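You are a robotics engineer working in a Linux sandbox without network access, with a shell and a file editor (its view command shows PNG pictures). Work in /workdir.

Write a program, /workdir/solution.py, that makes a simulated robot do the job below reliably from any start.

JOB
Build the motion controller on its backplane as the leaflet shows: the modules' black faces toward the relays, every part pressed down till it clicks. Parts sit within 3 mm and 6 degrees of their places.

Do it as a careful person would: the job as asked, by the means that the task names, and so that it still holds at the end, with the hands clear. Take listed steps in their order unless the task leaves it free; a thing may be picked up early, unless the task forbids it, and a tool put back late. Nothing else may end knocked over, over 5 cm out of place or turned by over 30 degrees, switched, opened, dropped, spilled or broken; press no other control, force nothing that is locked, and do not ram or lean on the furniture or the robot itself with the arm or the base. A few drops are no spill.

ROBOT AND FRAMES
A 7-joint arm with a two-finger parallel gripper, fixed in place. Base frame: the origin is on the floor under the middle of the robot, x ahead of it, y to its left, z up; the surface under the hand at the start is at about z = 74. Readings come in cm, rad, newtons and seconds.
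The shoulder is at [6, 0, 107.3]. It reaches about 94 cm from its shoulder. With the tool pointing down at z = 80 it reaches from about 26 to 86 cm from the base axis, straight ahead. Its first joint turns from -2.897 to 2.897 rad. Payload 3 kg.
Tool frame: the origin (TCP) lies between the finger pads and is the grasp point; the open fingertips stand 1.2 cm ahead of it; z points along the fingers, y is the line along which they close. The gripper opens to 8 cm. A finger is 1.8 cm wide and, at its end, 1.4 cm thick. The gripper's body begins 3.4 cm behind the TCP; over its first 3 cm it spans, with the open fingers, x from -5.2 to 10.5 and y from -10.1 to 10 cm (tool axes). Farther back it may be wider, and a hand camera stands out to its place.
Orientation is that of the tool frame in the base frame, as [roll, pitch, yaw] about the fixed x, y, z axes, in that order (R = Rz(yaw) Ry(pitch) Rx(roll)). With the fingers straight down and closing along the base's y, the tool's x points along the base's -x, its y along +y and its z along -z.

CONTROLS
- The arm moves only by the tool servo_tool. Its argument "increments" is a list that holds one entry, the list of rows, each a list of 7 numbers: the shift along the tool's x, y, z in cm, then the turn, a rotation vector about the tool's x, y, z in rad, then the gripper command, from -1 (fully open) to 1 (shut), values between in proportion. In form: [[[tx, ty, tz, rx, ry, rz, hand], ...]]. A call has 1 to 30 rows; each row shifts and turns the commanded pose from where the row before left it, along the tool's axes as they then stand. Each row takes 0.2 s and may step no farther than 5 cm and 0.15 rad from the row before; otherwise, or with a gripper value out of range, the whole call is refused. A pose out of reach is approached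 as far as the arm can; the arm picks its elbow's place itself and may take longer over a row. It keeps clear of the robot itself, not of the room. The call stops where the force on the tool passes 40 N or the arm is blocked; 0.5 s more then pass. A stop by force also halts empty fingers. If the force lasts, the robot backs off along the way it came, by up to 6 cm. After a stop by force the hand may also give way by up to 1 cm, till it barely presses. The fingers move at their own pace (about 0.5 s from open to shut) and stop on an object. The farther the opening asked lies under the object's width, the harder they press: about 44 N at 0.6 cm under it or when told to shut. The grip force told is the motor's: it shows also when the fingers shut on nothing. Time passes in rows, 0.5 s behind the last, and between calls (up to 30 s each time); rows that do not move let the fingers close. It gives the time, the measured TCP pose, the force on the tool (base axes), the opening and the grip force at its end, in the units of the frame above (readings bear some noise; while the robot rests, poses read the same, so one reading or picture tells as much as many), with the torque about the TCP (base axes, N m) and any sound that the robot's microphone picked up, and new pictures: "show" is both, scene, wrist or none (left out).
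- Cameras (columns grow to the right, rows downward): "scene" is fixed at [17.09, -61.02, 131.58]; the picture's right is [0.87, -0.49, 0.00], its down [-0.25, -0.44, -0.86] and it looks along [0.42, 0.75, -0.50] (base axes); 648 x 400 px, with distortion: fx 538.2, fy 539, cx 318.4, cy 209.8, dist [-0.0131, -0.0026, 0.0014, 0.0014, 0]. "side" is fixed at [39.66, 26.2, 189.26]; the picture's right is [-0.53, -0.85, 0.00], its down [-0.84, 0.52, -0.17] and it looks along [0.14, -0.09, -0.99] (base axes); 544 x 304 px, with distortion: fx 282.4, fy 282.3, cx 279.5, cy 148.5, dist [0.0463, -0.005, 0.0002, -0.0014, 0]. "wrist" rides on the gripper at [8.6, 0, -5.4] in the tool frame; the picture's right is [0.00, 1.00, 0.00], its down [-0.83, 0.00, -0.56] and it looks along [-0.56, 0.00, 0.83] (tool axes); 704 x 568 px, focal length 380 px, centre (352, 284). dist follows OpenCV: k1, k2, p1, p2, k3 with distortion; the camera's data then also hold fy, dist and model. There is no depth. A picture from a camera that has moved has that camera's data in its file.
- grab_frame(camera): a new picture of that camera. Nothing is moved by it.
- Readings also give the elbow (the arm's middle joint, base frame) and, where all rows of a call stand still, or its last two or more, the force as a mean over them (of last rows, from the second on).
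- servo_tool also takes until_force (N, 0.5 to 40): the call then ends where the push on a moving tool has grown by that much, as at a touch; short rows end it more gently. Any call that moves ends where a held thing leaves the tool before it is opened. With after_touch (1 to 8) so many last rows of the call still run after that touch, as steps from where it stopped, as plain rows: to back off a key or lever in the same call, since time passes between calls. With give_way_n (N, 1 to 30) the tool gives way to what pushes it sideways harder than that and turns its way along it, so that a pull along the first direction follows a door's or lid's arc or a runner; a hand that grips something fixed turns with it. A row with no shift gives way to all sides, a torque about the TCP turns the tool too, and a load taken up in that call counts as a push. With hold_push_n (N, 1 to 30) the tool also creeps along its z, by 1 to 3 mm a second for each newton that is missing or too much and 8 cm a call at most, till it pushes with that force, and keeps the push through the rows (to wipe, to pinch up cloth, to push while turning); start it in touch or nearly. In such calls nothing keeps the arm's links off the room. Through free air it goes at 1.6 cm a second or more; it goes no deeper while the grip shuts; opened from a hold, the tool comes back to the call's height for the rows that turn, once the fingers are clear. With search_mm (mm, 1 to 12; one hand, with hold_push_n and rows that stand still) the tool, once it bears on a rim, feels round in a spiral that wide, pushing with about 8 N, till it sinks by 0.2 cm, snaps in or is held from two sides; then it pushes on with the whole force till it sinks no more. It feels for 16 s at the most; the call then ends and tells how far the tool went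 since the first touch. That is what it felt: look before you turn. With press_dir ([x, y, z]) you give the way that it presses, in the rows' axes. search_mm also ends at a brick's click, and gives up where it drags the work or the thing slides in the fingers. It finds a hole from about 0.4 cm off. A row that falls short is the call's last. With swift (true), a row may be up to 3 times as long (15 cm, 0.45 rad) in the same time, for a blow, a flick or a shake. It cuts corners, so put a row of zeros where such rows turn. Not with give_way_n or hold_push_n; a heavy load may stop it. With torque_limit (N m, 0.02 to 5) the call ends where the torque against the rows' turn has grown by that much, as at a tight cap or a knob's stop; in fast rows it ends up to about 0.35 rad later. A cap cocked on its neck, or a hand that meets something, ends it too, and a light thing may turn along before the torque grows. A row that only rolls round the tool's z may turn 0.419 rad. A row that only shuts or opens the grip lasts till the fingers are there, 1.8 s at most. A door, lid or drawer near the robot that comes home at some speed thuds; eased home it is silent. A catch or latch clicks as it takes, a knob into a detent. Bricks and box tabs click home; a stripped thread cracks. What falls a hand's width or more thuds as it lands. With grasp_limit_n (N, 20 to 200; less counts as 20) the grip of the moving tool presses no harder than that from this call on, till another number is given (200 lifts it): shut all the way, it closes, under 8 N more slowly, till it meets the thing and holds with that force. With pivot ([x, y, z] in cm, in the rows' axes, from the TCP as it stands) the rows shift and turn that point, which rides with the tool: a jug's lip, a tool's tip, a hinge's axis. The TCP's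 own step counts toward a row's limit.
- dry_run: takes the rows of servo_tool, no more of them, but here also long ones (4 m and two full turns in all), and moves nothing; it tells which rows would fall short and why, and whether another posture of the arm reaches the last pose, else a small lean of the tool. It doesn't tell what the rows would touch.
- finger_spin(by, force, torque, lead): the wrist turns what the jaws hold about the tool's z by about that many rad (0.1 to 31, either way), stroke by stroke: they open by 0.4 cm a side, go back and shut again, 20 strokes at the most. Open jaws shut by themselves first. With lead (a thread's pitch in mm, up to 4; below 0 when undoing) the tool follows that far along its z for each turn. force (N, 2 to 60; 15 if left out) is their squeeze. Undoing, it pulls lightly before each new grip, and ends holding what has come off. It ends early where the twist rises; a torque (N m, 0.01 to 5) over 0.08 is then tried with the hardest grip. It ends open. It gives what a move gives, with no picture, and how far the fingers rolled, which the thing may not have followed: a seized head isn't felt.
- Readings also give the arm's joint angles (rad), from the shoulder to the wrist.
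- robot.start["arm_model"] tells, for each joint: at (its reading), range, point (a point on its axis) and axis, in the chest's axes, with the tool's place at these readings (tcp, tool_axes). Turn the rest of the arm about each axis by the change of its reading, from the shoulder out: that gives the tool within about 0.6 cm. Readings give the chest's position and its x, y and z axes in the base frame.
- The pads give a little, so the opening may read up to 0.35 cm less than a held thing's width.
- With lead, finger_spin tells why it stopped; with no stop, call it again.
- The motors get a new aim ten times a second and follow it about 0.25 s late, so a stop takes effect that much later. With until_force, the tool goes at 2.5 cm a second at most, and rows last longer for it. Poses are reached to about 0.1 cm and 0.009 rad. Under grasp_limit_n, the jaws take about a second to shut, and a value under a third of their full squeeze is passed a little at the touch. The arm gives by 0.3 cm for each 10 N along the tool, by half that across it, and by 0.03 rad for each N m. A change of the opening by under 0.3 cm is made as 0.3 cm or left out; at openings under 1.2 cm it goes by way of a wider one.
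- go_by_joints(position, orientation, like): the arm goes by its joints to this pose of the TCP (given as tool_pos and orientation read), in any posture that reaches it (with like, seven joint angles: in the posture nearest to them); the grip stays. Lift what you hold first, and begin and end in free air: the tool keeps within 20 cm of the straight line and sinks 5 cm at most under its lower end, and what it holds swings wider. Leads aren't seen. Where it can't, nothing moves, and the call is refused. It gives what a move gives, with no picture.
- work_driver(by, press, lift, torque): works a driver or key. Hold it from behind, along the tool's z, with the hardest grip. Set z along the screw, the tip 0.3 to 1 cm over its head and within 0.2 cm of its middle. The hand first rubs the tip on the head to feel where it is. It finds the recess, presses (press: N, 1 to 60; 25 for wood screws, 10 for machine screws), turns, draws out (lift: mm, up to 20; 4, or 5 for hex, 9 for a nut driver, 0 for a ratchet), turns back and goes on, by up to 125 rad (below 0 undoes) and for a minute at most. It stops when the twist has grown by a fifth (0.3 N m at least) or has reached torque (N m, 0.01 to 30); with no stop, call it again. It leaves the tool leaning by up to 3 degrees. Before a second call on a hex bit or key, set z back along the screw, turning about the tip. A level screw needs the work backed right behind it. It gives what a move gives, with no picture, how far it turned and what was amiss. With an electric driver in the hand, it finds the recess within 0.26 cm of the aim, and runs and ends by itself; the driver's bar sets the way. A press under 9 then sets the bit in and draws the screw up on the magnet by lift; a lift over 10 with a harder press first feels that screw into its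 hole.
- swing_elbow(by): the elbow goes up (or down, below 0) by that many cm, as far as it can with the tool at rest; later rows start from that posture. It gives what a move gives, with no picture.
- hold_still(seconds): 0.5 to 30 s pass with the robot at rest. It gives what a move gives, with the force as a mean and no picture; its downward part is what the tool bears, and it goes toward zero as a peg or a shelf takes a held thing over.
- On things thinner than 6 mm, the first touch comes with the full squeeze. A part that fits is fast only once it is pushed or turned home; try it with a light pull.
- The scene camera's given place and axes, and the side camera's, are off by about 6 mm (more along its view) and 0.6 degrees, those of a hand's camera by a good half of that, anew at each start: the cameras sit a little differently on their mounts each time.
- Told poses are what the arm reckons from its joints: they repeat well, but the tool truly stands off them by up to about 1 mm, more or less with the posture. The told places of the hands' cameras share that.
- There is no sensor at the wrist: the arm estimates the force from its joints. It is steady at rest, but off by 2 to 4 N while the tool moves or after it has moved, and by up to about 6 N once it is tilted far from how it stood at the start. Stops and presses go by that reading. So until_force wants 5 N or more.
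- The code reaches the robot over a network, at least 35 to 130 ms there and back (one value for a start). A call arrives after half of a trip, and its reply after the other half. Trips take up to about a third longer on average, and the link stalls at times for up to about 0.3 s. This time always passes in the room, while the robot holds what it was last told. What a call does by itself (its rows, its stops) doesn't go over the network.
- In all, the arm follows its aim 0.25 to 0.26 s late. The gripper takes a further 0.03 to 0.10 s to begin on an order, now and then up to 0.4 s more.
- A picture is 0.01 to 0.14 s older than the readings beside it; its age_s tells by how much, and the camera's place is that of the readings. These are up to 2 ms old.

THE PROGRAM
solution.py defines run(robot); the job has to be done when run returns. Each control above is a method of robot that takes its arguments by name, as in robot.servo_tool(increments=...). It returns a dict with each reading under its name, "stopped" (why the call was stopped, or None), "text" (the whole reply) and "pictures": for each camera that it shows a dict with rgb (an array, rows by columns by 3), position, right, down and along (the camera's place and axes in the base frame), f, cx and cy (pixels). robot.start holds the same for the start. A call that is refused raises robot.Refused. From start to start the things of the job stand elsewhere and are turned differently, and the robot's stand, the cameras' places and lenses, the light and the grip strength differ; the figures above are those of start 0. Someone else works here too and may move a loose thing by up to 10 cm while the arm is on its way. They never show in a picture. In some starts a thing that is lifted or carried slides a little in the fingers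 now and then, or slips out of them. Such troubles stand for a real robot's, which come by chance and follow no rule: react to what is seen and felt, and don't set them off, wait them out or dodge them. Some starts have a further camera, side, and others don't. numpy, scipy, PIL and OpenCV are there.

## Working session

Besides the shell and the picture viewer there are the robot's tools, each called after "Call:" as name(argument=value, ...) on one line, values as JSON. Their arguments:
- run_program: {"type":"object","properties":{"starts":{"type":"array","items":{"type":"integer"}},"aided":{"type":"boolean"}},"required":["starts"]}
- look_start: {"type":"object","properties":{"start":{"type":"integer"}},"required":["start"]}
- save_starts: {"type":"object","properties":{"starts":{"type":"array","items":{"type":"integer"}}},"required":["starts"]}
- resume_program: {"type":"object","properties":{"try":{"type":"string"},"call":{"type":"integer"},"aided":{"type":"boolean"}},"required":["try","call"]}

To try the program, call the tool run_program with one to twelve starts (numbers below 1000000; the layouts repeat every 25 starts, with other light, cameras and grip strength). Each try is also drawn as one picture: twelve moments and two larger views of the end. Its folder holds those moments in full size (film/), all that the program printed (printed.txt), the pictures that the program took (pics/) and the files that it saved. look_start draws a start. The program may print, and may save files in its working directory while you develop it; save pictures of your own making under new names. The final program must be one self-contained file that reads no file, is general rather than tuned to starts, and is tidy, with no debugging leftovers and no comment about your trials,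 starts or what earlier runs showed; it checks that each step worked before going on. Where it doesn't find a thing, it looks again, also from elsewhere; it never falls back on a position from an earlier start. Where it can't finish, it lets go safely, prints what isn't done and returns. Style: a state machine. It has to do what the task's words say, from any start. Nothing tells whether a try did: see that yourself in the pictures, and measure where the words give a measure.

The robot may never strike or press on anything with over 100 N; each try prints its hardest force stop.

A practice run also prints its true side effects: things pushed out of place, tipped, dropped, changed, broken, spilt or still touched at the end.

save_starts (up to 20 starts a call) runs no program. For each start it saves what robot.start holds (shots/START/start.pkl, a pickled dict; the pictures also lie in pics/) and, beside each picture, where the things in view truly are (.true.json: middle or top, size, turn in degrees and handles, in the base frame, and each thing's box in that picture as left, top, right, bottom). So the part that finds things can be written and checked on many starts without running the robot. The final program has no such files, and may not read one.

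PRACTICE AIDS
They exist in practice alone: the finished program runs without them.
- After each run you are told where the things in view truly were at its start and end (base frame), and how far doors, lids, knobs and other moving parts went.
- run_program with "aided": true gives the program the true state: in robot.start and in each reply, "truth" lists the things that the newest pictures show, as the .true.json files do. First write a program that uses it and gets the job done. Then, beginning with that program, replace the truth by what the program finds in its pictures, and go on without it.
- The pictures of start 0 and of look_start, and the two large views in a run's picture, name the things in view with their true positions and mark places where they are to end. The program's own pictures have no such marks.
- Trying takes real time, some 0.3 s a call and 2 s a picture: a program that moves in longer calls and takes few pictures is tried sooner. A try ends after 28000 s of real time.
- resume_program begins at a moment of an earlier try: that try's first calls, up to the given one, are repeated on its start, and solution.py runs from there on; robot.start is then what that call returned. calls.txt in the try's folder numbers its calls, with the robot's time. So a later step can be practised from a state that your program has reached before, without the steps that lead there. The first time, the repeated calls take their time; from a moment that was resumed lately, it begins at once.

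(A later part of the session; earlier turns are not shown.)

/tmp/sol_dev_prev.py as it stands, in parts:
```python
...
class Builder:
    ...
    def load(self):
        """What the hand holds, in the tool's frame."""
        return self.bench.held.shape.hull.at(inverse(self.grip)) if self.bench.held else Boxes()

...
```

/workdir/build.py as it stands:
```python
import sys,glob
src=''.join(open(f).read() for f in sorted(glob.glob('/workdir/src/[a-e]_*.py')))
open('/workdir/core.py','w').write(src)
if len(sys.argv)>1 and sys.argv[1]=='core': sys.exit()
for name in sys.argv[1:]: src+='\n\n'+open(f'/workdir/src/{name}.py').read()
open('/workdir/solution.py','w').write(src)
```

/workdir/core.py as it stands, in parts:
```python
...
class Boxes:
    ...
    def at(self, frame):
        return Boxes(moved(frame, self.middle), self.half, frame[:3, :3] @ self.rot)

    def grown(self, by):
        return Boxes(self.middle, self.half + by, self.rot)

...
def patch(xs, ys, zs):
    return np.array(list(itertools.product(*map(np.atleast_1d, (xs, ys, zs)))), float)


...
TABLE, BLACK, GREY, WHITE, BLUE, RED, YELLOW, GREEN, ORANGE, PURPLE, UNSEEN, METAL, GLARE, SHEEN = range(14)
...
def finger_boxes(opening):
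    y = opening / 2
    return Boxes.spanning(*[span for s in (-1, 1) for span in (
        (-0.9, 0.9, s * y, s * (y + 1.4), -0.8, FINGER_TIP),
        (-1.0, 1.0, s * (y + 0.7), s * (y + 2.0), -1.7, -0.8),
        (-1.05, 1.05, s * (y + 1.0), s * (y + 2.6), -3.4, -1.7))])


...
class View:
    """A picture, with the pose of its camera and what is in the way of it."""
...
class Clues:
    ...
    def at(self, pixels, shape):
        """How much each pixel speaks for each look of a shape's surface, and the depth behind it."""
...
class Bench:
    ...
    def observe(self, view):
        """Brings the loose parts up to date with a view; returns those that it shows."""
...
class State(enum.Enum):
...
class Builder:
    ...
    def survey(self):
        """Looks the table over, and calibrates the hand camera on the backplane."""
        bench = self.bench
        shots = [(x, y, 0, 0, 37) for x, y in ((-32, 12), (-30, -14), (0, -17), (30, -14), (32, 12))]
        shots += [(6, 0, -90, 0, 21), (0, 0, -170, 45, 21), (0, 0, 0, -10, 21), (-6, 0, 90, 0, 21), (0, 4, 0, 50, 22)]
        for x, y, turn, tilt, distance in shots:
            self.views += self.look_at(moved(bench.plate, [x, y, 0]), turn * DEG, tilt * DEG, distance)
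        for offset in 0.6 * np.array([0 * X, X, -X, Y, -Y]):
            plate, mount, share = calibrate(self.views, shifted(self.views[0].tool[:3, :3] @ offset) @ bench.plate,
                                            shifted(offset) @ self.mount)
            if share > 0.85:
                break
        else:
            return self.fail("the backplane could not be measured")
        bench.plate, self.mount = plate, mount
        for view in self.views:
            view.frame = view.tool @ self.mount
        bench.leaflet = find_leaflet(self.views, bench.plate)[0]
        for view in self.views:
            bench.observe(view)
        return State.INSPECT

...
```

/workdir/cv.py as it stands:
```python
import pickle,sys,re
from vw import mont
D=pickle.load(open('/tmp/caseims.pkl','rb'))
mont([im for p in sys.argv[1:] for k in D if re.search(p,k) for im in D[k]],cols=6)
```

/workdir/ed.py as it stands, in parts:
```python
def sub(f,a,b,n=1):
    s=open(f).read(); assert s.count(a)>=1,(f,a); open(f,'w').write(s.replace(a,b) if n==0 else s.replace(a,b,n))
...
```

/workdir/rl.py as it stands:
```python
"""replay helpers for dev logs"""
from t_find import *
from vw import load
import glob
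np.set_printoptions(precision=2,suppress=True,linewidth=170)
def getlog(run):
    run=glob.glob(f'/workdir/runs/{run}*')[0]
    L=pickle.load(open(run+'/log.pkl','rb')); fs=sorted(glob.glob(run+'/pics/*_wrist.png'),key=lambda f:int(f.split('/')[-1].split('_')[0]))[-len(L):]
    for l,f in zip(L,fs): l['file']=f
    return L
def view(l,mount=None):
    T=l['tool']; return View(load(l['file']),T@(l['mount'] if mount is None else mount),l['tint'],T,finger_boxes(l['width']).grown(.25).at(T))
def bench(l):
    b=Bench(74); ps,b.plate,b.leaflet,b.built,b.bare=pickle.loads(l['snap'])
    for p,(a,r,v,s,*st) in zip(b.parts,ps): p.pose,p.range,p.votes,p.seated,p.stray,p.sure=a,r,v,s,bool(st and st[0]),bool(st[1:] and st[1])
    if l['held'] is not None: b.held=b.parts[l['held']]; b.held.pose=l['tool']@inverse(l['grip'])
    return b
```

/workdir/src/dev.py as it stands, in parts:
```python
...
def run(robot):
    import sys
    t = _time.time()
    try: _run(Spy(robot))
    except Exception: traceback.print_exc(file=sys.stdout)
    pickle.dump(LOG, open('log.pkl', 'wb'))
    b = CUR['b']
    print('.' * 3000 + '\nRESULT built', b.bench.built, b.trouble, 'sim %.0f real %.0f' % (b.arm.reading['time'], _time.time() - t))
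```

```bash
cd /workdir && sed -n 341,680p src/c_vision.py
```

```text
    return out @ frame


def climb(window, frame, steps):
    """Slides a pose over the table till it agrees best with the window."""
    stencil = patch(*[(0, -1, 1)] * 3)
    agreement = sight = 0.0
    for step in steps:
        for _ in range(4):
            frames = slid(frame, window.shape.middle, stencil * [step, step, 1.6 * step / max(window.shape.size)])
            agreements, sights = window.compare(frames)
            best = agreements.argmax()
            frame, agreement, sight = frames[best], agreements[best], sights[best]
            if best == 0:
                break
    return frame, agreement, sight


def mark_contrast(view, shape, frame, around):
    """How clearly the shape's dark marks show where this pose would put them; missing ones count against it."""
    total = 0.0
    for dark, plain, normal, least in shape.marks:
        way = view.eye - moved(frame, dark.mean(0))
        facing = way @ frame[:3, :3] @ normal / np.linalg.norm(way)
        points = moved(frame, np.vstack([dark, plain]))
        pixels = view.project(points)
        shown = view.inside(pixels) & ~(around + view.fingers).hide(points, view.eye)
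        if facing > 0.15 and shown.mean() > 0.6:
            light = np.where(shown, np.log(np.abs(view.tones_at(pixels[None])[0]).max(1) + 0.03), np.nan)
            if shown[:len(dark)].any() and shown[len(dark):].any():
                contrast = np.nanmean(light[len(dark):]) - np.nanmean(light[:len(dark)])
                total += np.clip(contrast - least, -0.2, 0.2) * min(facing, 0.5) * 30 / np.linalg.norm(way)
    return total


def half_turns(shape, frame):
    """The four poses in which a shape's hull fills the same room."""
    return np.array([frame @ shifted(shape.middle) @ turn @ shifted(-shape.middle) for turn in HALF_TURNS])


def match_resting(view, shape, pixel, floor, masked):
    """The resting pose that best explains the pixels round a blob's middle."""
    ray = view.rays(pixel[None])[0]
    boxy = len(shape.boxes) == 1
    results = []
    for up in (X, Y, Z) if boxy else (X, Y, Z, -Z):
        height = floor + np.abs(up) @ shape.size / 2
        middle = view.eye + ray * (height - view.eye[2]) / ray[2]
        frames = np.array([shape.resting(up, yaw, middle, floor)
                           for yaw in np.arange(0, 180 if boxy or up[2] else 360, 15) * DEG])
        window = Window(view, shape, middle, masked)
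        frames = window.centred(frames)
        scores = window.compare(frames)[0]
        if scores.max() > 0.25:
            opposite = (scores.argmax() + len(frames) // 2) % len(frames)
            results += [climb(window, frames[i], (0.2, 0.08)) for i in {scores.argmax(), opposite}]
    return results


def blobs(view, labels, masked, least):
    """The middles and areas of the patches that have one of the labels."""
    mask = (np.isin(view.labels, labels) & ~masked).astype(np.uint8)
    mask = cv2.morphologyEx(cv2.morphologyEx(mask, cv2.MORPH_OPEN, np.ones((3, 3))), cv2.MORPH_CLOSE, np.ones((3, 3)))
    _, _, stats, middles = cv2.connectedComponentsWithStats(mask)
    return [(middle, area) for middle, area in zip(middles[1:], stats[1:, 4]) if area >= least]


def table_around(view, hull, masked):
    """The share of bare table in a narrow band round a box."""
    band = view.labels[view.cover(hull.grown(0.5)) & ~view.cover(hull.grown(0.2)) & ~masked]
    return (band == TABLE).sum() / max((band != UNSEEN).sum(), 1)


class Sighting:
    """A part seen in one view."""

    def __init__(self, shape, frame, agreement, sight):
        self.shape, self.pose, self.agreement, self.sight = shape, frame, agreement, sight
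        self.middle = moved(frame, shape.middle)


def find_parts(view, shapes, plate, masked):
    """Every part that rests on the table in the view, outside the masked pixels."""
    floor, masked, found = plate[2, 3], masked.copy(), []
    for large, labels in sorted({(max(s.size) > 5, own_labels(s)) for s in shapes}, key=lambda g: (not g[0], len(g[1]), g)):
        kinds = [s for s in shapes if (max(s.size) > 5, own_labels(s)) == (large, labels)]
        for pixel, area in blobs(view, labels, masked, 25):
            ray = view.rays(pixel[None])[0]
            depth = (floor + 1.5 - view.eye[2]) / min(ray[2], -1e-6)
            x, y, _ = moved(inverse(plate), view.eye + depth * ray)
            if not (ray[2] < -0.3 and depth * np.linalg.norm(ray) < 58 and TABLE_SPAN[0] < x < TABLE_SPAN[1]
                    and TABLE_SPAN[2] < y < TABLE_SPAN[3]):
                continue
            area *= (depth / view.focal[0]) ** 2 / np.linalg.norm(ray)
            options = [Sighting(s, *match) for s in kinds
                       if 0.3 * s.body_size.prod() / s.body_size.max() < area < 4 * s.size.prod() / s.size.min()
                       for match in match_resting(view, s, pixel, floor, masked)]
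            best = max(options, key=lambda o: o.agreement + 0.04 * abs(o.pose[2, 0]), default=None)
            if best and best.agreement > 0.5 and best.sight > (0.8 if large else 0.95):
                hull = best.shape.hull.at(best.pose)
                if table_around(view, hull, masked) > 0.55:
                    found.append(best)
                    masked |= view.cover(hull.grown(0.15))
    return found


# ---------------------------------------------------------------------------- finding a part in any pose

def likeness(marked):
    """Which labels a surface of each look may get."""
    allowed = GAINS[marked] >= 0.4
    allowed[UNSEEN] = allowed[:, UNSEEN] = allowed[[TABLE, SHEEN], TABLE] = True
    return allowed


class Clues:
    """Which pixels of a view the known things account for, and how far off these things are.

    Colours tell it, and better still an earlier view from the same place, if there is one.
    """

    def __init__(self, view, scenery, earlier=()):
        self.view, shape = view, view.labels.shape
        rays = view.rays(patch(*map(np.arange, shape), 0)[:, 1::-1])
        rays /= np.linalg.norm(rays, axis=1, keepdims=True)
        depth, looks, upright = np.full(len(rays), 200.0), np.full(len(rays), UNSEEN), np.zeros(len(rays), bool)
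        for box, look in ((boxes[i], look) for boxes, look in scenery for i in range(len(boxes))):
            index = np.flatnonzero(view.cover(box))
            pace = 1 / (rays[index] @ box.rot[0] + 1e-9)
            enter = -box.local(view.eye[None])[0] * pace - box.half * np.abs(pace)
            nearer = enter.max(1) < depth[index]
            index, enter = index[nearer], enter[nearer]
            depth[index], looks[index], upright[index] = enter.max(1), look, enter.argmax(1) < 2
        self.depth, self.looks = depth.reshape(shape).astype(np.float32), looks.reshape(shape)
        self.explained, self.unchanged = np.zeros(shape, bool), np.zeros(shape, bool)
        for look, where in [(look, looks == look) for look in np.unique(looks)] + [(GLARE, upright)]:
            near = cv2.dilate(where.reshape(shape).astype(np.uint8), np.ones((5, 5))) > 0
            self.explained |= near & likeness(False)[look][view.labels]
        for before in earlier:
            distance, angle = apart(before.view.frame, view.frame)
            if distance < 1.5 and angle < 0.06:
                self.compare(before, (view.eye + rays * depth[:, None]).reshape(*shape, 3))

    def compare(self, before, points):
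        pixels = before.view.project(points).astype(np.float32)
        depth, tones = (cv2.remap(image, pixels, None, cv2.INTER_LINEAR) for image in (before.depth, before.view.tones))
        same = ((np.abs(depth - np.linalg.norm(points - before.view.eye, axis=2)) < 0.5)
                & (before.view.labels_at(pixels) != UNSEEN) & (self.view.labels != UNSEEN))
        same = cv2.erode(cv2.morphologyEx(same.astype(np.uint8), cv2.MORPH_CLOSE, np.ones((3, 3))), np.ones((5, 5))) > 0
        if same.any():
            now = self.view.tones * (np.median(tones[same], 0) / np.median(self.view.tones[same], 0))
            change = np.maximum(now - cv2.dilate(tones, np.ones((3, 3))), cv2.erode(tones, np.ones((3, 3))) - now).max(2)
            self.unchanged = same & (change < 0.012)
            self.explained = (self.explained & ~(same & (change > 0.035))) | self.unchanged

    def at(self, pixels, shape):
        """How much each pixel speaks for each look of a shape's surface, and the depth behind it."""
        u, v = np.clip(np.rint(pixels), 0, self.view.size - 1).astype(int).T
        labels, explained = self.view.labels_at(pixels), self.explained[v, u]
        telling = GAINS[False][:, labels] >= 0.8
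        gains = np.where(likeness(bool(shape.marks))[:, labels],
                         1.0 * (telling & ~explained) - 0.2 * (self.unchanged[v, u] & (labels != UNSEEN)),
                         -0.5 - 0.5 * explained)
        gains[TABLE] = 0
        return gains.astype(np.float32), self.depth[v, u]


def likely_places(clues, shape, grid, cell):
    """The points of a grid [x, y, z, 3] where the views agree best on an unknown thing like the shape."""
    points, votes = grid.reshape(-1, 3), 0.0
    for clue in clues:
        gains, depth = clue.at(clue.view.project(points), shape)
        distance = np.linalg.norm(points - clue.view.eye, axis=1)
        looks = [SHEEN, METAL] if shape.colour == BLACK else [shape.colour]
        votes = votes + gains[looks].max(0) * (distance < np.minimum(depth, 50))
    votes = ndimage.gaussian_filter(votes.reshape(grid.shape[:3]), 0.2 * min(shape.size) / cell + 0.3)
    peaks = (votes == ndimage.maximum_filter(votes, int(max(shape.size) / cell) | 1)) & (votes > 0.5)
    return sorted(zip(votes[peaks], grid[peaks]), key=lambda place: -place[0])


FAN = 12


@functools.cache
def sight_table(shape):
    """Directions to look from, and for each the edges of a shape that show: points, their ways and weights."""
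    edges = Edges(box_lines(shape.boxes[np.array(shape.colours) != UNSEEN]), max(shape.size) / 5)
    sides = patch(*[np.linspace(-1, 1, 6)] * 3)
    sides /= np.linalg.norm(sides, axis=1, keepdims=True)
    shown = np.array([~shape.boxes.grown(-0.02).hide(edges.points, shape.middle + 25 * side) for side in sides])
    order = np.argsort(~shown, axis=1)[:, :shown.sum(1).max()]
    weights = np.take_along_axis(shown * np.sqrt(1 - (sides @ edges.ways.T) ** 2), order, 1)
    return sides, edges.points[order], edges.ways[order], weights / weights.sum(1, keepdims=True)


def edge_map(tones, ignored):
    """For each of a fan of directions and each pixel, the nearest pixel of an edge that runs that way."""
    slopes = np.array([cv2.Sobel(tones, cv2.CV_32F, *order, scale=500) for order in ((1, 0), (0, 1))])
    across, down = np.take_along_axis(slopes, (slopes ** 2).sum(0).argmax(2)[None, ..., None], 3)[..., 0]
    edges = (cv2.Canny(across.astype(np.int16), down.astype(np.int16), 30, 80, L2gradient=True) > 0) & ~ignored
    angle = np.arctan2(across, -down)
    return np.array([ndimage.distance_transform_edt(~edges | (np.abs(np.sin(angle - way)) > 0.3), None, False, True).T
                     for way in (np.arange(FAN) + 0.5) * math.pi / FAN])[..., ::-1]


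class Witness:
    """The clues of one view round a place, against which any pose of a shape can be tried."""

    def __init__(self, clue, shape, middle):
        view, radius = clue.view, 0.6 * np.linalg.norm(shape.size) + 0.6
        around = view.project(middle + radius * np.vstack([view.frame[:3, :2].T, -view.frame[:3, :2].T]))
        pixels = patch(*np.linspace(around.min(0), around.max(0), 28).T, 0)[:, :2]
        self.view, self.shape, self.rays = view, shape, view.rays(pixels)
        self.gains, self.depth = clue.at(pixels, shape)
        self.gains *= (2 * radius / 27) ** 2 / (shape.size @ np.roll(shape.size, 1) / 2)
        self.offer = self.gains[[GLARE if c == BLACK else c for c in shape.colours]].max(0).clip(0).sum()
        self.corner, far = np.clip([around.min(0), around.max(0) + 1], 0, view.size).astype(int)
        crop = np.s_[self.corner[1]:far[1], self.corner[0]:far[0]]
        self.edges = edge_map(view.tones[crop], clue.unchanged[crop])
        self.free = np.where(view.labels[crop] == UNSEEN, 0, clue.depth[crop]).T

    def support(self, frames):
        """The area that speaks for each frame, less that against it, in outlines of the shape."""
        looks, depth = surfaces(self.shape, frames, self.view.eye, self.rays)
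        return (self.gains[looks, np.arange(len(self.rays))] * (depth < self.depth + 0.2)).sum(1)

    def matches(self, frames, play):
        """For the shape's edge points in each frame: their weights, how well each meets an edge of the picture,
        by how far it misses that edge, and how the miss changes as the shape shifts and turns."""
        view, (sides, *table) = self.view, sight_table(self.shape)
        local = inverse(view.frame) @ frames
        back, middle = local[:, :3, :3].transpose(0, 2, 1), (local[:, :3] @ [*self.shape.middle, 1])[:, None]
        points, ways, weights = (column[(back @ middle[:, 0, :, None])[..., 0].dot(sides.T).argmin(1)] for column in table)
        arms = (points - self.shape.middle) @ back
        points = middle + arms
        normals = np.cross(points, ways @ back)
        normals /= np.linalg.norm(normals, axis=2, keepdims=True) + 1e-9
        way = np.floor(np.arctan2(normals[..., 0], -normals[..., 1]) * FAN / math.pi).astype(int) % FAN
        pixels = view.pixels(points) - self.corner
        inside = np.clip(np.rint(pixels), 0, np.array(self.free.shape) - 1).astype(int)
        u, v = np.moveaxis(inside, -1, 0)
        seen = (np.abs(pixels - inside) < 1).all(2) & (np.linalg.norm(points, axis=2) < self.free[u, v] + 0.3)
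        off = (self.edges[way, u, v] - pixels) * points[..., 2:] / view.focal
        slopes = np.concatenate([normals @ view.frame[:3, :3].T, np.cross(arms, normals) @ view.frame[:3, :3].T], 2)
        return weights * seen, 1 / (1 + (off ** 2).sum(2) / play ** 2), (off * normals[..., :2]).sum(2), slopes


def changed(shape, frames, changes):
    """The frames, each shifted and turned about the shape's middle."""
    frames = frames @ shifted(shape.middle)
    frames[:, :3, :3] = Rotation.from_rotvec(changes[:, 3:]).as_matrix() @ frames[:, :3, :3]
    frames[:, :3, 3] += changes[:, :3]
    return frames @ shifted(-shape.middle)


def drawn_to_edges(witnesses, frames, reach):
    """The frames, each moved step by step till the shape's edges lie on the nearest edges in the pictures."""
    shape = witnesses[0].shape
    damping = 0.05 * np.diag([1.0] * 3 + [max(shape.size) ** 2 / 6] * 3)
    for play in reach * 0.72 ** np.arange(5):
        weights, match, misses, slopes = (np.hstack(c) for c in zip(*[w.matches(frames, play) for w in witnesses]))
        weighted = (slopes * (weights * match)[..., None]).transpose(0, 2, 1)
        frames = changed(shape, frames, np.linalg.solve(weighted @ slopes + damping, weighted @ misses[..., None])[..., 0])
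    return frames


@functools.cache
def look_alikes(shape):
    """The quarter and half turns of a shape that leave one corner of its body in place."""
    half = shape.body_size / 2
    return np.array([pose(rot, shape.body_middle + corner * (half - np.abs(rot) @ half)) @ shifted(-shape.body_middle)
                     for rot in Rotation.create_group("O").as_matrix() for corner in CORNERS])


def search_pose(clues, shape, place, solids):
    """The pose near a place that the views support best, its merit, and the share of its edges that was found."""
    witnesses = [Witness(clue, shape, place) for clue in clues if clue.view.inside(clue.view.project(place))]
    witnesses = sorted(witnesses, key=lambda w: -min(w.offer, 0.6) / np.linalg.norm(w.view.eye - place))[:5]
    if len(witnesses) < 2:
        return None, 0.0, 0.0
    chance, size = np.random.default_rng(0), max(shape.size)
    solids = solids[solids.distances(place[None])[:, 0] < size + 2]

    def merits(frames, play):
        matches = [witness.matches(frames, play) for witness in witnesses]
        return (np.mean([witness.support(frames) for witness in witnesses], 0)
                + 3 * np.mean([(weights * (match - 0.3)).sum(1) for weights, match, *_ in matches], 0)
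                + 0.4 * np.minimum(gaps(shape.boxes[-1], frames, solids, 1.0) + play, 0)
                - 0.2 * np.maximum(gaps(shape.hull, frames, solids, 2.0) - 0.1 - play, 0))

    def best(frames, count, play):
        return frames[np.argsort(-merits(frames, play))[:count]]

    def scattered(frames, count, shift, turn):
        changes = chance.normal(0, [shift * size] * 3 + [turn] * 3, (len(frames) * count, 6))
        return changed(shape, np.repeat(frames, count, 0), changes)

    flat = np.array([pose(shape.resting(up, yaw, place, 0)[:3, :3], place) @ shifted(-shape.middle)
                     for up in (X, Y, Z, -Z) for yaw in np.arange(0, 360, 10) * DEG])
    frames = best(np.vstack([scattered(flat, 14, 0.15, 0.08), scattered(flat, 10, 0.15, 1.0)]), 600, 0.1 * size)
    frames = best(drawn_to_edges(witnesses, frames, 0.1 * size), 40, 0.1)
    for count, shift in ((10, 0.08), (6, 0.05), (4, 0.03)):
        trials = [scattered(frames, count, shift, 1.5 * shift), best(frames[0] @ look_alikes(shape), 60, 0.1 * size)]
        frames = best(np.vstack([frames, drawn_to_edges(witnesses, np.vstack(trials), 0.08 * size)]), 30, 0.08)
    views = [witness.view for witness in witnesses]
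    frame, share = fit_freely(shape, frames[0], views, solids)
    return right_way_round(shape, frame, views, solids, 0.0), merits(frame[None], 0.08)[0], share


def right_way_round(shape, frame, views, solids, trust):
    """The half turn of a keyed shape's pose that its marks speak for; the given one has a head start."""
    turns = half_turns(shape, frame)
    marks = [sum(mark_contrast(view, shape, turn, solids.grown(-0.1)) for view in views) for turn in turns]
    return turns[np.argmax(np.add(marks, [trust, 0, 0, 0])) if shape.keyed else 0]


def fit_freely(shape, frame, views, solids):
    return fit_pose(shape.edges, shape.boxes.grown(-0.02), views, frame, shifted(moved(frame, shape.middle)),
                    [0.15] * 3 + [0.1] * 3, [5, 4, 3, 2], solids.grown(-0.1))


def colour_share(views, shape, frame, solids):
    """Of the pixels in which a part's body should show, the share that has its colour; 1 if there are none."""
    middle, half = shape.body_middle, shape.body_size / 2
    inner = np.linspace(-0.8, 0.8, 5)
    points = moved(frame, middle + half * patch(inner, inner, np.linspace(0.2, 0.9, 4)))
    labels = np.concatenate([view.labels_at(view.project(points[~solids.grown(-0.05).hide(points, view.eye)]))
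                             for view in views])
    labels = labels[labels != UNSEEN]
    return likeness(True)[SHEEN if shape.colour == BLACK else shape.colour][labels].mean() if len(labels) else 1.0
```

View /workdir/runs/017_start109/film.png

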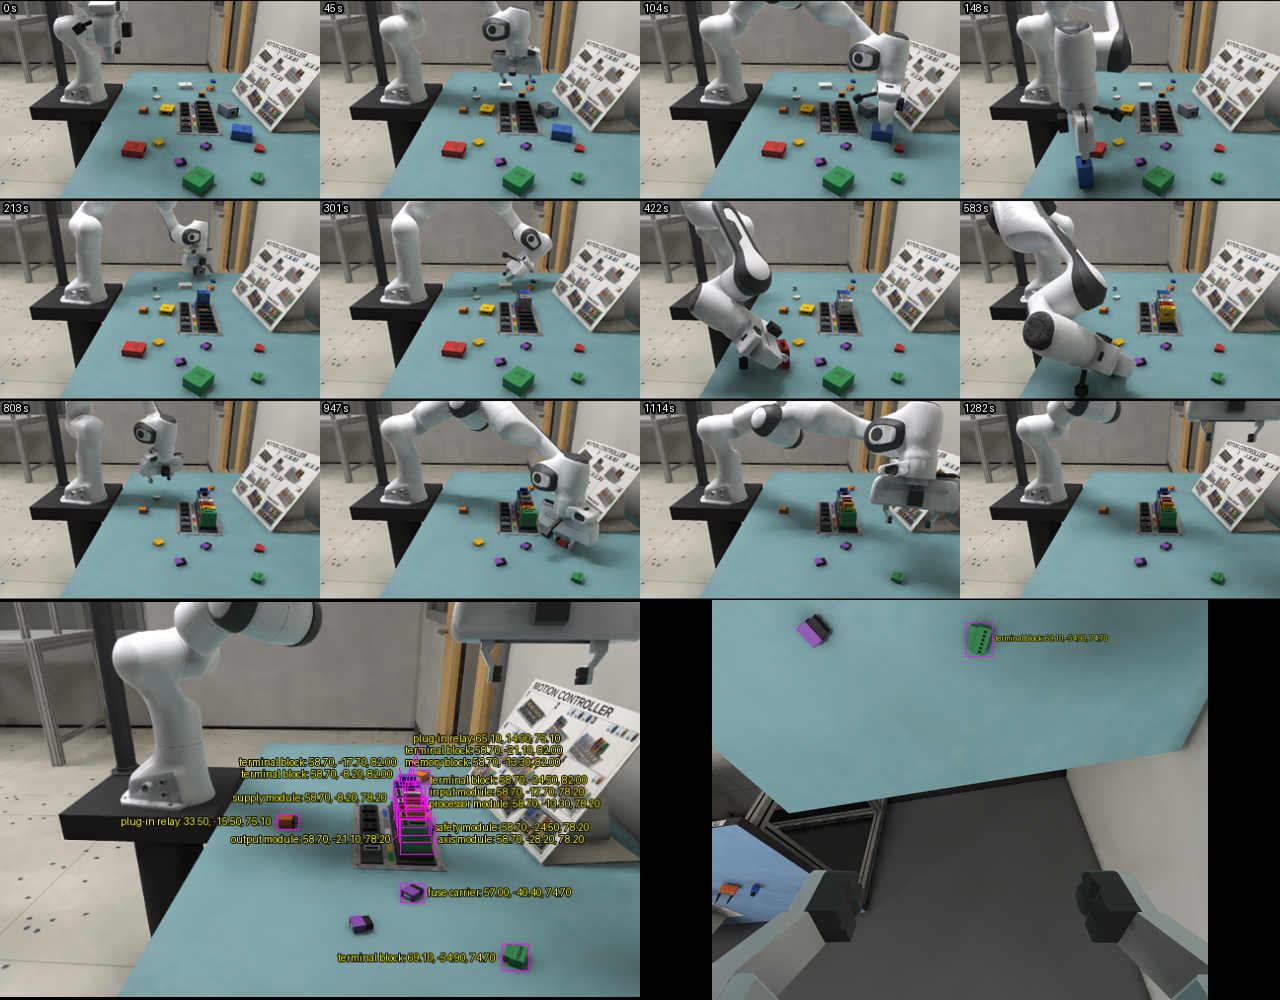

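```bash
cd /workdir; awk '$2>1030' runs/017_start109/calls.txt | awk '{printf "%s:%s%s ", $1,$2,($4=="grab_frame"?"P":($4=="servo_tool"?"":$4))}'; echo; ls runs/017_start109/pics | sort -n | tail -12; cat runs/017_start109/pics/$(ls runs/017_start109/pics | sort -n | grep json | tail -1)
```

```text
477:1032.1 478:1034.9 479:1036.2 480:1037.4 481:1043.4 482:1043.5P 483:1044.5 484:1047.1 485:1047.9 486:1048.7 487:1050.2 488:1054.6 489:1057.2 490:1058.2 491:1059.2 492:1065.3 493:1065.3P 494:1066.4 495:1069.2 496:1069.9 497:1070.7 498:1072.2 499:1076.0 500:1082.5 501:1083.3 502:1084.1 503:1086.3 504:1092.4 505:1093.4 506:1094.8 507:1094.8P 508:1099.5 509:1099.6P 510:1105.2 511:1114.4 512:1124.1 513:1133.2 514:1142.5 515:1151.8 516:1160.8 517:1169.2 518:1177.5 519:1185.7 520:1194.4 521:1203.5 522:1213.0 523:1222.5 524:1232.5 525:1241.6 526:1250.9 527:1260.7 528:1269.8 529:1278.9 530:1281.5 
523_wrist.json
523_wrist.png
525_wrist.json
525_wrist.png
534_wrist.json
534_wrist.png
546_wrist.json
546_wrist.png
560_wrist.json
560_wrist.png
562_wrist.json
562_wrist.png
{"position": [72.33, -42.75, 87.58], "right": [0.9763, -0.2165, -0.0065], "down": [-0.1367, -0.6392, 0.7568], "along": [-0.168, -0.738, -0.6536], "f": 380.4, "cx": 352.0, "cy": 284.0, "age_s": 0.032}
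```

```bash
cd /workdir && grep -n "\.looks\|\.rgb" src/*.py rl.py t_cases.py cv.py t_find.py mkcases.py | cut -c1-170; cat ed.py
```

```text
src/a_model.py:179:        self.looks = [(Boxes.spanning(span), colour) for span, colour in (*pieces, *inlays)]
src/c_vision.py:57:        self.rgb, self.size = rgb, np.array(rgb.shape[1::-1])
src/c_vision.py:474:        self.depth, self.looks = depth.reshape(shape).astype(np.float32), looks.reshape(shape)
src/d_plan.py:121:                  for part in self.parts if part.seated and part is not but for boxes, look in part.shape.looks]
t_cases.py:28:        im=draw(v,[(sh.boxes.at(fr),(0,255,255))])[p[1]-r:p[1]+r,p[0]-r:p[0]+r]; raw=v.rgb[p[1]-r:p[1]+r,p[0]-r:p[0]+r]
t_find.py:12:    im=view.rgb.copy()
def sub(f,a,b,n=1):
    s=open(f).read(); assert s.count(a)>=1,(f,a); open(f,'w').write(s.replace(a,b) if n==0 else s.replace(a,b,n))
def cut(f,a,b,new):
    """replace from marker a up to (not incl.) marker b"""
    s=open(f).read(); i=s.index(a); j=s.index(b,i+1) if b else len(s); open(f,'w').write(s[:i]+new+s[j:])
A,B,C,D,E,V=['/workdir/src/'+n+'.py' for n in ('a_model','b_arm','c_vision','d_plan','e_machine','dev')]
```

```bash
cd /workdir && cp -r src /tmp/src_ctx5 && cat > /tmp/e1.py <<'EOF'
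from ed import *
sub(A,'''    return np.array(list(itertools.product(*map(np.atleast_1d, (xs, ys, zs)))), float)
''','''    return np.stack(np.meshgrid(xs, ys, zs, indexing="ij"), -1).reshape(-1, 3).astype(float)
''')
sub(C,"self.rgb, self.size = rgb, np.array(rgb.shape[1::-1])","self.size = np.array(rgb.shape[1::-1])")
sub(C,'''        depth, looks, upright = np.full(len(rays), 200.0), np.full(len(rays), UNSEEN), np.zeros(len(rays), bool)
''','''        depth, looks = np.full(len(rays), 200, np.float32), np.full(len(rays), UNSEEN, np.uint8)
        upright = np.zeros(len(rays), bool)
''')
sub(C,"        self.depth, self.looks = depth.reshape(shape).astype(np.float32), looks.reshape(shape)\n","        self.depth = depth.reshape(shape)\n")
sub(E,'''        for view in self.views:
            bench.observe(view)
        return State.INSPECT''','''        while self.views:
            bench.observe(self.views.pop(0))
        return State.INSPECT''')
sub('/workdir/rl.py',"T=l['tool']; return View(load(l['file']),T@(l['mount'] if mount is None else mount),l['tint'],T,finger_boxes(l['width']).grown(.25).at(T))",
"T=l['tool']; p=load(l['file']); v=View(p,T@(l['mount'] if mount is None else mount),l['tint'],T,finger_boxes(l['width']).grown(.25).at(T)); v.rgb=np.asarray(p['rgb']); return v")
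sub(V,"print('.' * 3000 + '\\nRESULT built', b.bench.built, b.trouble, 'sim %.0f real %.0f' % (b.arm.reading['time'], _time.time() - t))",
"import resource; print('.' * 3000 + '\\nRESULT built', b.bench.built, b.trouble, 'sim %.0f real %.0f MB %d' % (b.arm.reading['time'], _time.time() - t, resource.getrusage(0).ru_maxrss // 1024))")
EOF
./py /tmp/e1.py && python3 build.py dev && ./py t_memuse.py; cat t_cases.py t_holds.py mkcases.py
```

```text
start (10, 10)
import (80, 79)
log (91, 91)
survey views 10 (172, 201)
views (195, 226)
clues (202, 248) 0.4357478618621826
clues (211, 260) 0.4340999126434326
"""benchmark of search_pose on the pickled cases: t_cases.py [pattern ...]"""
from rl import *
import sys,time,core,re
from multiprocessing import Pool
cv2.setNumThreads(1)
def loadcase(f):
    c=pickle.load(open(f,'rb')); b=bench(dict(snap=c['snap'],held=None)); part=b.parts[c['part']]; CL=[]
    for k in c['clues']:
        o=Clues.__new__(Clues); T=k['tool']
        o.view=View(load(k['file']),k['frame'],k['tint'],T,finger_boxes(k['width']).grown(.25).at(T)); s=o.view.labels.shape
        o.depth=k['depth'].astype(np.float32); o.explained,o.unchanged=(np.unpackbits(k[n])[:s[0]*s[1]].reshape(s)>0 for n in ('ex','un')); CL.append(o)
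    return c,b,part,CL
def errors(c,shape,f):
    t=c['truth']; z=shape.hull.at(f).corners()[0,:,2]; dz=c['plate'][2,3]-74
    e=np.linalg.norm(moved(f,shape.middle)-t['centre']-Z*dz); a=abs(np.degrees(np.arccos(np.clip(f[2,2],-1,1)))-t['tilt'])
    h=abs(np.ptp(z)-np.ptp(t['foot_top_z']))
    return e,a,h
def one(f):
    c,b,part,CL=loadcase(f); sh=part.shape; t=time.process_time()
    out=core.search_pose(CL,sh,c['place'],b.solids(part)); t=time.process_time()-t; fr=out[0]
    if fr is None: return c['name'],sh.name,None,'none',[]
    ok=None; txt='sup %.2f sh %.2f'%out[1:3]+' sky %s %.1fs'%(fr[2,:3],t)
    if c['truth']:
        e,a,h=errors(c,sh,fr); ok=e<.3 and a<9 and h<.35; txt+=' err %.2f %.0f h%.2f'%(e,a,h)
    m=moved(fr,sh.middle); ims=[]
    for cl in sorted(CL,key=lambda k:np.linalg.norm(k.view.eye-m))[:3]:
        v=cl.view; r=int(380/np.linalg.norm(v.eye-m)*(max(sh.size)*.8+.6)); p=np.clip(v.project(m).astype(int),r,v.size-r)
        im=draw(v,[(sh.boxes.at(fr),(0,255,255))])[p[1]-r:p[1]+r,p[0]-r:p[0]+r]; raw=v.rgb[p[1]-r:p[1]+r,p[0]-r:p[0]+r]
        ims+=[cv2.resize(x,(200,200),interpolation=cv2.INTER_CUBIC) for x in (raw,im)]
    return c['name'],sh.name,ok,txt,ims
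def main(pats,quiet=False):
    fs=[f for f in sorted(glob.glob('cases/*.pkl')) if not pats or any(re.search(p,f) for p in pats)]
    with Pool(2) as P: R=P.map(one,fs,1)
    for n,s,ok,txt,_ in R:
        if not (quiet and ok): print({True:'ok ',False:'BAD',None:'---'}[ok if ok is None else bool(ok)],n[:3]+n[9:],s[:9],txt)
    print('good',sum(bool(r[2]) for r in R),'of',sum(r[2] is not None for r in R))
    G=[r[3].split() for r in R if r[2]]
    if G: print('good sup',np.percentile([float(g[1]) for g in G],[0,10,50]),'share',np.percentile([float(g[3]) for g in G],[0,10,50]))
    pickle.dump({r[0]:r[4] for r in R},open('/tmp/caseims.pkl','wb'))
if __name__=='__main__': main([a for a in sys.argv[1:] if a!='-q'],'-q' in sys.argv)
"""does a grip exist for each located case?"""
from t_cases import *
def two(f):
    c,b,part,CL=loadcase(f); sh=part.shape
    fr,m,s=search_pose(CL,sh,c['place'],b.solids(part)); part.put_at(fr,True)
    S=pickle.load(open('shots/%d/start.pkl'%(int(c['name'].split('start')[1].split('_')[0])%25),'rb'))
    pl=Planner(None,Kinematics(S),b); t=time.time(); mv=pl.retrieve(part)
    txt='NONE'
    if mv:
        g=mv.grip_pose; txt='%s across %s tilt %.0f roll %.0f skew %.0f open %.1f merit %.2f up %s'%('SEAT' if mv.hold.seat is not None else '',mv.hold.tool[:3,1].round(1),np.degrees(np.arcsin(g[2,0])),np.degrees(np.arcsin(g[2,1])),np.degrees(np.linalg.norm(mv.hold.skew)),mv.opening,mv.hold.merit,mv.hold.up)
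    return '%s %s %s %s %s %.1fs'%(c['name'][:3]+c['name'][9:],sh.name[:8],moved(inverse(b.plate),part.middle).round(1),fr[2,:3].round(1),txt,time.time()-t)
if __name__=='__main__':
    fs=[];seen=set()
    for f in sorted(glob.glob('cases/*.pkl')):
        if sys.argv[1:] and not any(re.search(p,f) for p in sys.argv[1:]): continue
        c=pickle.load(open(f,'rb'))
        if c['truth'] and c['truth']['centre'][2]>75.6 and tuple(c['truth']['centre']) not in seen: seen.add(tuple(c['truth']['centre'])); fs.append(f)
    with Pool(2) as P: print('\n'.join(P.map(two,fs,1)))
"""turns each LOCATE of a dev run into a pickled case"""
from rl import *
import re,os,sys
os.makedirs('cases',exist_ok=True)
def pack(c):
    v=c.view
    return dict(file=v.file,tool=v.tool,width=v.width,frame=v.frame,tint=v.tint,depth=c.depth.astype(np.float16),ex=np.packbits(c.explained),un=np.packbits(c.unchanged))
def mkview(l):
    v=view(l); v.file,v.width=l['file'],l['width']; return v
for run in sys.argv[1:]:
  for d in sorted(glob.glob(f'runs/{run}*')):
    name=d.split('/')[-1]; L=getlog(name); last=-1; places=[]; n=0; search=[]; insp=[]; refs=[]; cache={}; lastplace=None
    for line in open(d+'/printed.txt'):
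        m=re.match(r'\s+pic (\d+) (\w+)',line)
        if m:
            last=int(m[1]); l=L[last]
            if m[2]=='INSPECT': insp=insp+[last] if insp and insp[-1]==last-1 else [last]
            elif m[2].startswith('SEARCH') and not l['close']: search.append(last)
        if '-> SEARCH_NEAR' in line: search=[]
        if 'INSPECT -> CHOOSE' in line:
            b=bench(L[last+1]) if last+1<len(L) else None
            refs=[] if b is None or bench(L[last]).missing else [(i,last) for i in insp]
        if 'PLACES' in line:
            places=[p for v,p in eval(line[line.index('['):])]
        if 'LOCATE' in line:
            l=L[last]; b=bench(l); sh=[s for s,_ in b.steps if s.name in line][0]
            if 'EXAMINE' in line: continue
            if l['state'].startswith('SEARCH'):
                part=[p for p in b.missing if p.shape is sh][0]; place=moved(b.plate,places.pop(0)); idx=search[:]
            else:
                got=moved(b.plate,[float(x) for x in line[line.index('[')+1:line.index(']')].split()])
                part=min([p for p in b.loose if p.shape is sh],key=lambda p:np.linalg.norm(p.middle-got)); place=part.middle; idx=[]
            idx+=[i for i in range(last-2,last+1) if L[i]['close']]
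            tr=[t for i in idx for t in L[i]['truth'] or [] if np.allclose(t['size'],sh.size,atol=.11) and np.linalg.norm(t['centre']-place)<max(sh.size)*.6+1]
            tr=min(tr,key=lambda t:np.linalg.norm(t['centre']-place),default=None)
            key=tuple(refs)
            if key not in cache: cache={key:[Clues(mkview(L[i]),bench(L[j]).scenery()) for i,j in refs]}
            V=[mkview(L[i]) for i in idx]; V=[v for v in V if v.inside(v.project(place))]
            V=sorted(V,key=lambda v:np.linalg.norm(v.eye-place))[:8]
            sc=b.scenery(part)
            case=dict(name=f'{name}_{n:02d}',shape=sh.name,place=place,truth=tr,plate=b.plate,snap=l['snap'],part=b.parts.index(part),clues=[pack(Clues(v,sc,cache[key])) for v in V],prior=part.pose,state=l['state'])
            pickle.dump(case,open(f'cases/{case["name"]}.pkl','wb')); n+=1
            print(case['name'],sh.name,len(V),tr and (moved(inverse(b.plate),tr['centre']),tr['tilt']),flush=True)
```

Call:
run_program(starts=[109], aided=true)

```text
start 109: the program ran to its end; ended at 1630 s after 772 calls; force stops 0; side effects: none; picture: runs/018_start109/film.png
truly, at the start (base frame, cm): supply module middle [69.8, -33.2, 75.9], turned 165.0 degrees; processor module middle [68.4, -15.0, 76.2], turned 119.0 degrees; input module middle [51.8, 16.6, 75.2], turned -170.0 degrees; output module middle [33.9, -44.5, 75.2], turned 173.0 degrees; safety module middle [43.2, -14.4, 75.2], turned 78.0 degrees; axis module middle [53.0, -57.9, 75.5], turned -129.0 degrees; terminal block middle [67.9, 27.3, 74.7], turned 178.0 degrees; memory block middle [35.5, 12.0, 74.7], turned -95.0 degrees; terminal block middle [37.7, 0.3, 74.7], turned -39.0 degrees; terminal block middle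 [73.9, -40.8, 74.7], turned -25.0 degrees; terminal block middle [41.4, -39.4, 74.7], turned -52.0 degrees; terminal block middle [69.1, -54.9, 74.7], turned 153.0 degrees; plug-in relay middle [59.6, 4.4, 75.1], turned 77.0 degrees; plug-in relay middle [33.5, -15.5, 75.1], turned 180.0 degrees; plug-in relay middle [65.1, 14.0, 75.1], turned -126.0 degrees; fuse carrier middle [57.0, -40.4, 74.7], turned 48.0 degrees
truly, at the end (base frame, cm): supply module middle [58.7, -8.2, 78.2], turned -89.0 degrees; processor module middle [58.7, -13.3, 78.2], turned -90.0 degrees; input module middle [58.7, -17.7, 78.2], turned -90.0 degrees; output module middle [58.7, -21.1, 78.2], turned -90.0 degrees; safety module middle [58.7, -24.5, 78.2], turned -90.0 degrees; axis module middle [58.7, -28.2, 78.2], turned -90.0 degrees; terminal block middle [58.7, -8.2, 82.0], turned 91.0 degrees; memory block middle [58.7, -13.3, 82.0], turned -90.0 degrees; terminal block middle [58.7, -17.7, 82.0], turned -89.0 degrees; terminal block middle [58.7, -21.1, 82.0], turned -90.0 degrees; terminal block middle [58.7, -24.5, 82.0], turned -90.0 degrees; terminal block middle [58.7, -28.2, 82.0], turned -90.0 degrees; plug-in relay middle [50.7, -8.0, 77.0], turned -90.0 degrees; plug-in relay middle [50.7, -17.2, 77.0], turned -89.0 degrees; plug-in relay middle [50.7, -12.6, 77.0], turned 90.0 degrees; fuse carrier middle [50.7, -27.8, 76.4], turned -90.0 degrees
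................................................................................................................................................................................................................................................................................................................................................................................................................................................................................................................................................................................................................................................................................................................................................................................................................................................................................................................................................................................................................................................................................................................................................................................................................................................................................................................................................................................................................................................................................................................................................................................................................................................................................................................................................................................................................................................................................................................................................................................................................................................................................................................................................................................................................................................................................................................................................................................................................................................................................................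.........................................................
RESULT built 17  sim 1630 real 810 MB 558
```

```bash
cd /workdir && awk '/^\[10\].*VERIFY/,/^\[12\]/' runs/018_start109/printed.txt | grep -v "pic " | cut -c1-220; grep -c . runs/018_start109/printed.txt; grep "SHORT\|FLY\|RECOVER\|SEARCH" runs/018_start109/printed.txt | cut -c1-250
cat > /tmp/probe.py <<'EOF'
def run(robot):
    s=robot.start
    print(s['text'][:1500])
    print(s['tool_pos'],s['orientation'],s['joint angles'],s['elbow'])
EOF
cp /tmp/probe.py solution.py
```

```text
[10] t=995 c=458 VERIFY -> CHOOSE (0.3s)
[10] t=995 c=458 CHOOSE -> EXAMINE (0.2s)
    LOCATE yellow terminal block EXAMINE merit 2.51 share 0.85 [ 21.42 -14.22   0.64] sky [ 1. -0.  0.] err 0.14 tilt 90/90
[10] t=1007 c=464 EXAMINE -> CHOOSE (1.8s)
[10] t=1007 c=464 CHOOSE -> APPROACH (0.2s)
  MOVE yellow terminal block shift [ 41.32 -39.51  74.79] [1. 0. 0.] tilt 0 roll -0 skew 0 open 5.8 merit 0.73 -> [ 40.5  -42.96  74.79]
[10] t=1014 c=466 APPROACH -> GRASP (0.2s)
    c468 {'until_force': 9} [41.03, -39.14, 75.56] F [1.4, -1.1, 2.2] w 5.81   
[10] t=1021 c=471 GRASP -> SET_DOWN (0.0s)
    c473 {'until_force': 5} [41.9, -41.93, 75.54] F [0.5, -0.9, 1.9] w 3.31   stopped in row 10: the force on the tool changed by as much as was asked; the commanded pose now lies on the r
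[10] t=1029 c=474 SET_DOWN -> CHOOSE (0.0s)
[10] t=1029 c=474 CHOOSE -> APPROACH (0.2s)
  MOVE yellow terminal block turn [ 41.54 -42.1   74.79] [1. 0. 0.] tilt 51 roll -0 skew 0 open 5.8 merit 0.54 -> [ 41.54 -42.1   74.09]
[10] t=1036 c=477 APPROACH -> GRASP (0.2s)
    c479 {'until_force': 9} [42.32, -41.45, 75.76] F [-0.6, -2.6, 1.8] w 5.81   
[10] t=1042 c=482 GRASP -> SET_DOWN (0.0s)
    c484 {'until_force': 5} [41.03, -43.07, 76.53] F [1.0, 0.8, 0.6] w 3.31   stopped in row 11: the force on the tool changed by as much as was asked; the commanded pose now lies on the r
[10] t=1050 c=485 SET_DOWN -> CHOOSE (0.0s)
[10] t=1050 c=485 CHOOSE -> APPROACH (0.1s)
  MOVE yellow terminal block SEAT [ 41.54 -42.1   75.44] [0. 0. 1.] tilt 0 roll 0 skew 0 open 5.8 merit 1.44 -> [ 58.72 -24.58  80.69]
[10] t=1058 c=488 APPROACH -> GRASP (0.2s)
    c490 {'until_force': 9} [41.93, -42.41, 76.92] F [2.4, -1.1, 1.4] w 5.81   
[10] t=1064 c=493 GRASP -> ALIGN (0.0s)
    c495 {'until_force': 7} [58.71, -24.56, 85.07] F [1.3, 0.1, 0.5] w 3.31   
[10] t=1070 c=495 ALIGN -> PRESS (0.0s)
    c496 {'until_force': 7} [58.66, -24.56, 84.34] F [1.0, 1.2, 2.4] w 3.31   stopped in row 7: the force on the tool changed by as much as was asked; the commanded pose now lies on the ro
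    c497 {'hold_push_n': 30, 'search_mm': 3} [58.69, -24.48, 83.61] F [0.1, 0.6, 3.4] w 3.31 snap [-0.01, 0.04, -0.72] stopped in row 5: it sank and bears again, or is held from two sides; the commanded pose is now the m
[10] t=1076 c=498 PRESS -> VERIFY (0.0s)
    SEATCHECK ok yellow terminal block 1 colour 0.99 edges 0.90 off 0.18 
[11] t=1077 c=500 VERIFY -> CHOOSE (0.1s)
[11] t=1077 c=500 CHOOSE -> EXAMINE (0.2s)
    LOCATE green terminal block EXAMINE merit 2.44 share 0.83 [36.94 13.51  0.65] sky [ 1.   -0.01 -0.02] err 0.12 tilt 90/91
[11] t=1089 c=506 EXAMINE -> CHOOSE (1.7s)
[11] t=1089 c=506 CHOOSE -> APPROACH (0.2s)
  MOVE green terminal block shift [ 69.07 -55.01  74.79] [1. 0. 0.] tilt -15 roll 0 skew 0 open 5.8 merit 0.58 -> [ 42.5  -42.96  74.79]
[11] t=1096 c=508 APPROACH -> GRASP (0.1s)
    c510 {'until_force': 9} [69.28, -55.13, 75.72] F [0.2, 0.4, 1.4] w 5.81   
[11] t=1102 c=513 GRASP -> SET_DOWN (0.0s)
    c515 {'until_force': 5} [43.8, -41.89, 75.69] F [1.0, -0.7, 1.0] w 3.31   stopped in row 10: the force on the tool changed by as much as was asked; the commanded pose now lies on the r
[11] t=1111 c=516 SET_DOWN -> CHOOSE (0.0s)
[11] t=1111 c=516 CHOOSE -> APPROACH (0.1s)
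  MOVE green terminal block turn [ 43.54 -42.09  74.79] [1. 0. 0.] tilt 51 roll -0 skew 0 open 5.8 merit 0.54 -> [ 45.54 -42.09  74.09]
[11] t=1115 c=519 APPROACH -> GRASP (0.2s)
    c521 {'until_force': 9} [44.43, -41.38, 75.79] F [-0.5, -1.1, 2.6] w 5.81   
[11] t=1122 c=524 GRASP -> SET_DOWN (0.0s)
    c526 {'until_force': 5} [45.32, -43.1, 76.65] F [-1.0, 0.0, 0.9] w 3.31   stopped in row 10: the force on the tool changed by as much as was asked; the commanded pose now lies on the r
[11] t=1130 c=527 SET_DOWN -> CHOOSE (0.0s)
[11] t=1130 c=527 CHOOSE -> APPROACH (0.1s)
  MOVE green terminal block SEAT [ 45.54 -42.09  75.44] [0. 0. 1.] tilt 0 roll 0 skew 0 open 5.8 merit 1.44 -> [ 58.72 -28.28  80.69]
[11] t=1137 c=530 APPROACH -> GRASP (0.3s)
    c532 {'until_force': 9} [45.51, -42.16, 76.89] F [1.5, 0.0, 0.1] w 5.81   
[11] t=1143 c=535 GRASP -> ALIGN (0.0s)
    c537 {'until_force': 7} [58.8, -28.34, 85.12] F [0.9, 0.3, 1.0] w 3.31   
[11] t=1150 c=539 ALIGN -> PRESS (0.0s)
    c540 {'until_force': 7} [58.72, -28.26, 84.35] F [1.6, -1.0, 1.1] w 3.31   stopped in row 6: the force on the tool changed by as much as was asked; the commanded pose now lies on the ro
    c541 {'hold_push_n': 30, 'search_mm': 3} [58.7, -28.3, 83.64] F [2.9, 0.4, 1.1] w 3.31 snap [-0.04, -0.03, -0.7] stopped in row 5: it sank and bears again, or is held from two sides; the commanded pose is now the mea
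[11] t=1156 c=542 PRESS -> VERIFY (0.0s)
    SEATCHECK ok green terminal block 1 colour 1.00 edges 0.96 off 0.15 
[12] t=1157 c=544 VERIFY -> INSPECT (0.1s)
626
```

Call:
resume_program(try="017_start109", call=511)

```text
start 109: the program ran to its end; ended at 1114 s after 0 calls; force stops 0; side effects: none; picture: runs/019_start109/film.png
truly, at the start (base frame, cm): supply module middle [69.8, -33.2, 75.9], turned 165.0 degrees; processor module middle [68.4, -15.0, 76.2], turned 119.0 degrees; input module middle [51.8, 16.6, 75.2], turned -170.0 degrees; output module middle [33.9, -44.5, 75.2], turned 173.0 degrees; safety module middle [43.2, -14.4, 75.2], turned 78.0 degrees; axis module middle [53.0, -57.9, 75.5], turned -129.0 degrees; terminal block middle [67.9, 27.3, 74.7], turned 178.0 degrees; memory block middle [35.5, 12.0, 74.7], turned -95.0 degrees; terminal block middle [37.7, 0.3, 74.7], turned -39.0 degrees; terminal block middle [73.9, -40.8, 74.7], turned -25.0 degrees; terminal block middle [41.4, -39.4, 74.7], turned -52.0 degrees; terminal block middle [69.1, -54.9, 74.7], turned 153.0 degrees; plug-in relay middle [59.6, 4.4, 75.1], turned 77.0 degrees; plug-in relay middle [33.5, -15.5, 75.1], turned 180.0 degrees; plug-in relay middle [65.1, 14.0, 75.1], turned -126.0 degrees; fuse carrier middle [57.0, -40.4, 74.7], turned 48.0 degrees
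truly, at the end (base frame, cm): supply module middle [58.7, -8.2, 78.2], turned -90.0 degrees; processor module middle [58.7, -13.3, 78.2], turned -90.0 degrees; input module middle [58.7, -17.7, 78.2], turned -90.0 degrees; output module middle [58.7, -21.1, 78.2], turned -90.0 degrees; safety module middle [58.7, -24.5, 78.2], turned -91.0 degrees; axis module middle [58.7, -28.2, 78.2], turned -90.0 degrees; terminal block middle [58.7, -8.2, 82.0], turned 90.0 degrees; memory block middle [58.7, -13.3, 82.0], turned -90.0 degrees; terminal block middle [58.7, -17.7, 82.0], turned -90.0 degrees; terminal block middle [58.7, -21.1, 82.0], turned -89.0 degrees; terminal block middle [58.7, -24.5, 82.0], turned -90.0 degrees; terminal block middle [69.1, -54.9, 74.7], turned 153.0 degrees; plug-in relay middle [59.6, 4.4, 75.1], turned 77.0 degrees; plug-in relay middle [33.5, -15.5, 75.1], turned 180.0 degrees; plug-in relay middle [65.1, 14.0, 75.1], turned -126.0 degrees; fuse carrier middle [57.0, -40.4, 74.7], turned 48.0 degrees
time: 1114.4
tool_pos: [70.17, -52.34, 90.72]
orientation: [-3.138, 0.263, 1.348]
wrist_force: [0.6, -1.5, -0.9]
ft_torque: [0.01, 0.07, 0.11]
width: 7.99
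finger_force: 0.1
joint angles: [-0.494, 1.285, -0.471, 0.513, 0.215, 1.279, 1.129]
elbow: [32.7, -18.71, 109.07]
joints allow a turn about the tool's z of: [0.873, -4.887]
chest position: [0.0, 0.02, 107.31]
chest axes: [[1.0, 0.0, 0.0], [0.0, 1.0, 0.0], [0.0, 0.0, 1.0]]
[70.17, -52.34, 90.72] [-3.138, 0.263, 1.348] [-0.494, 1.285, -0.471, 0.513, 0.215, 1.279, 1.129] [32.7, -18.71, 109.07]
```

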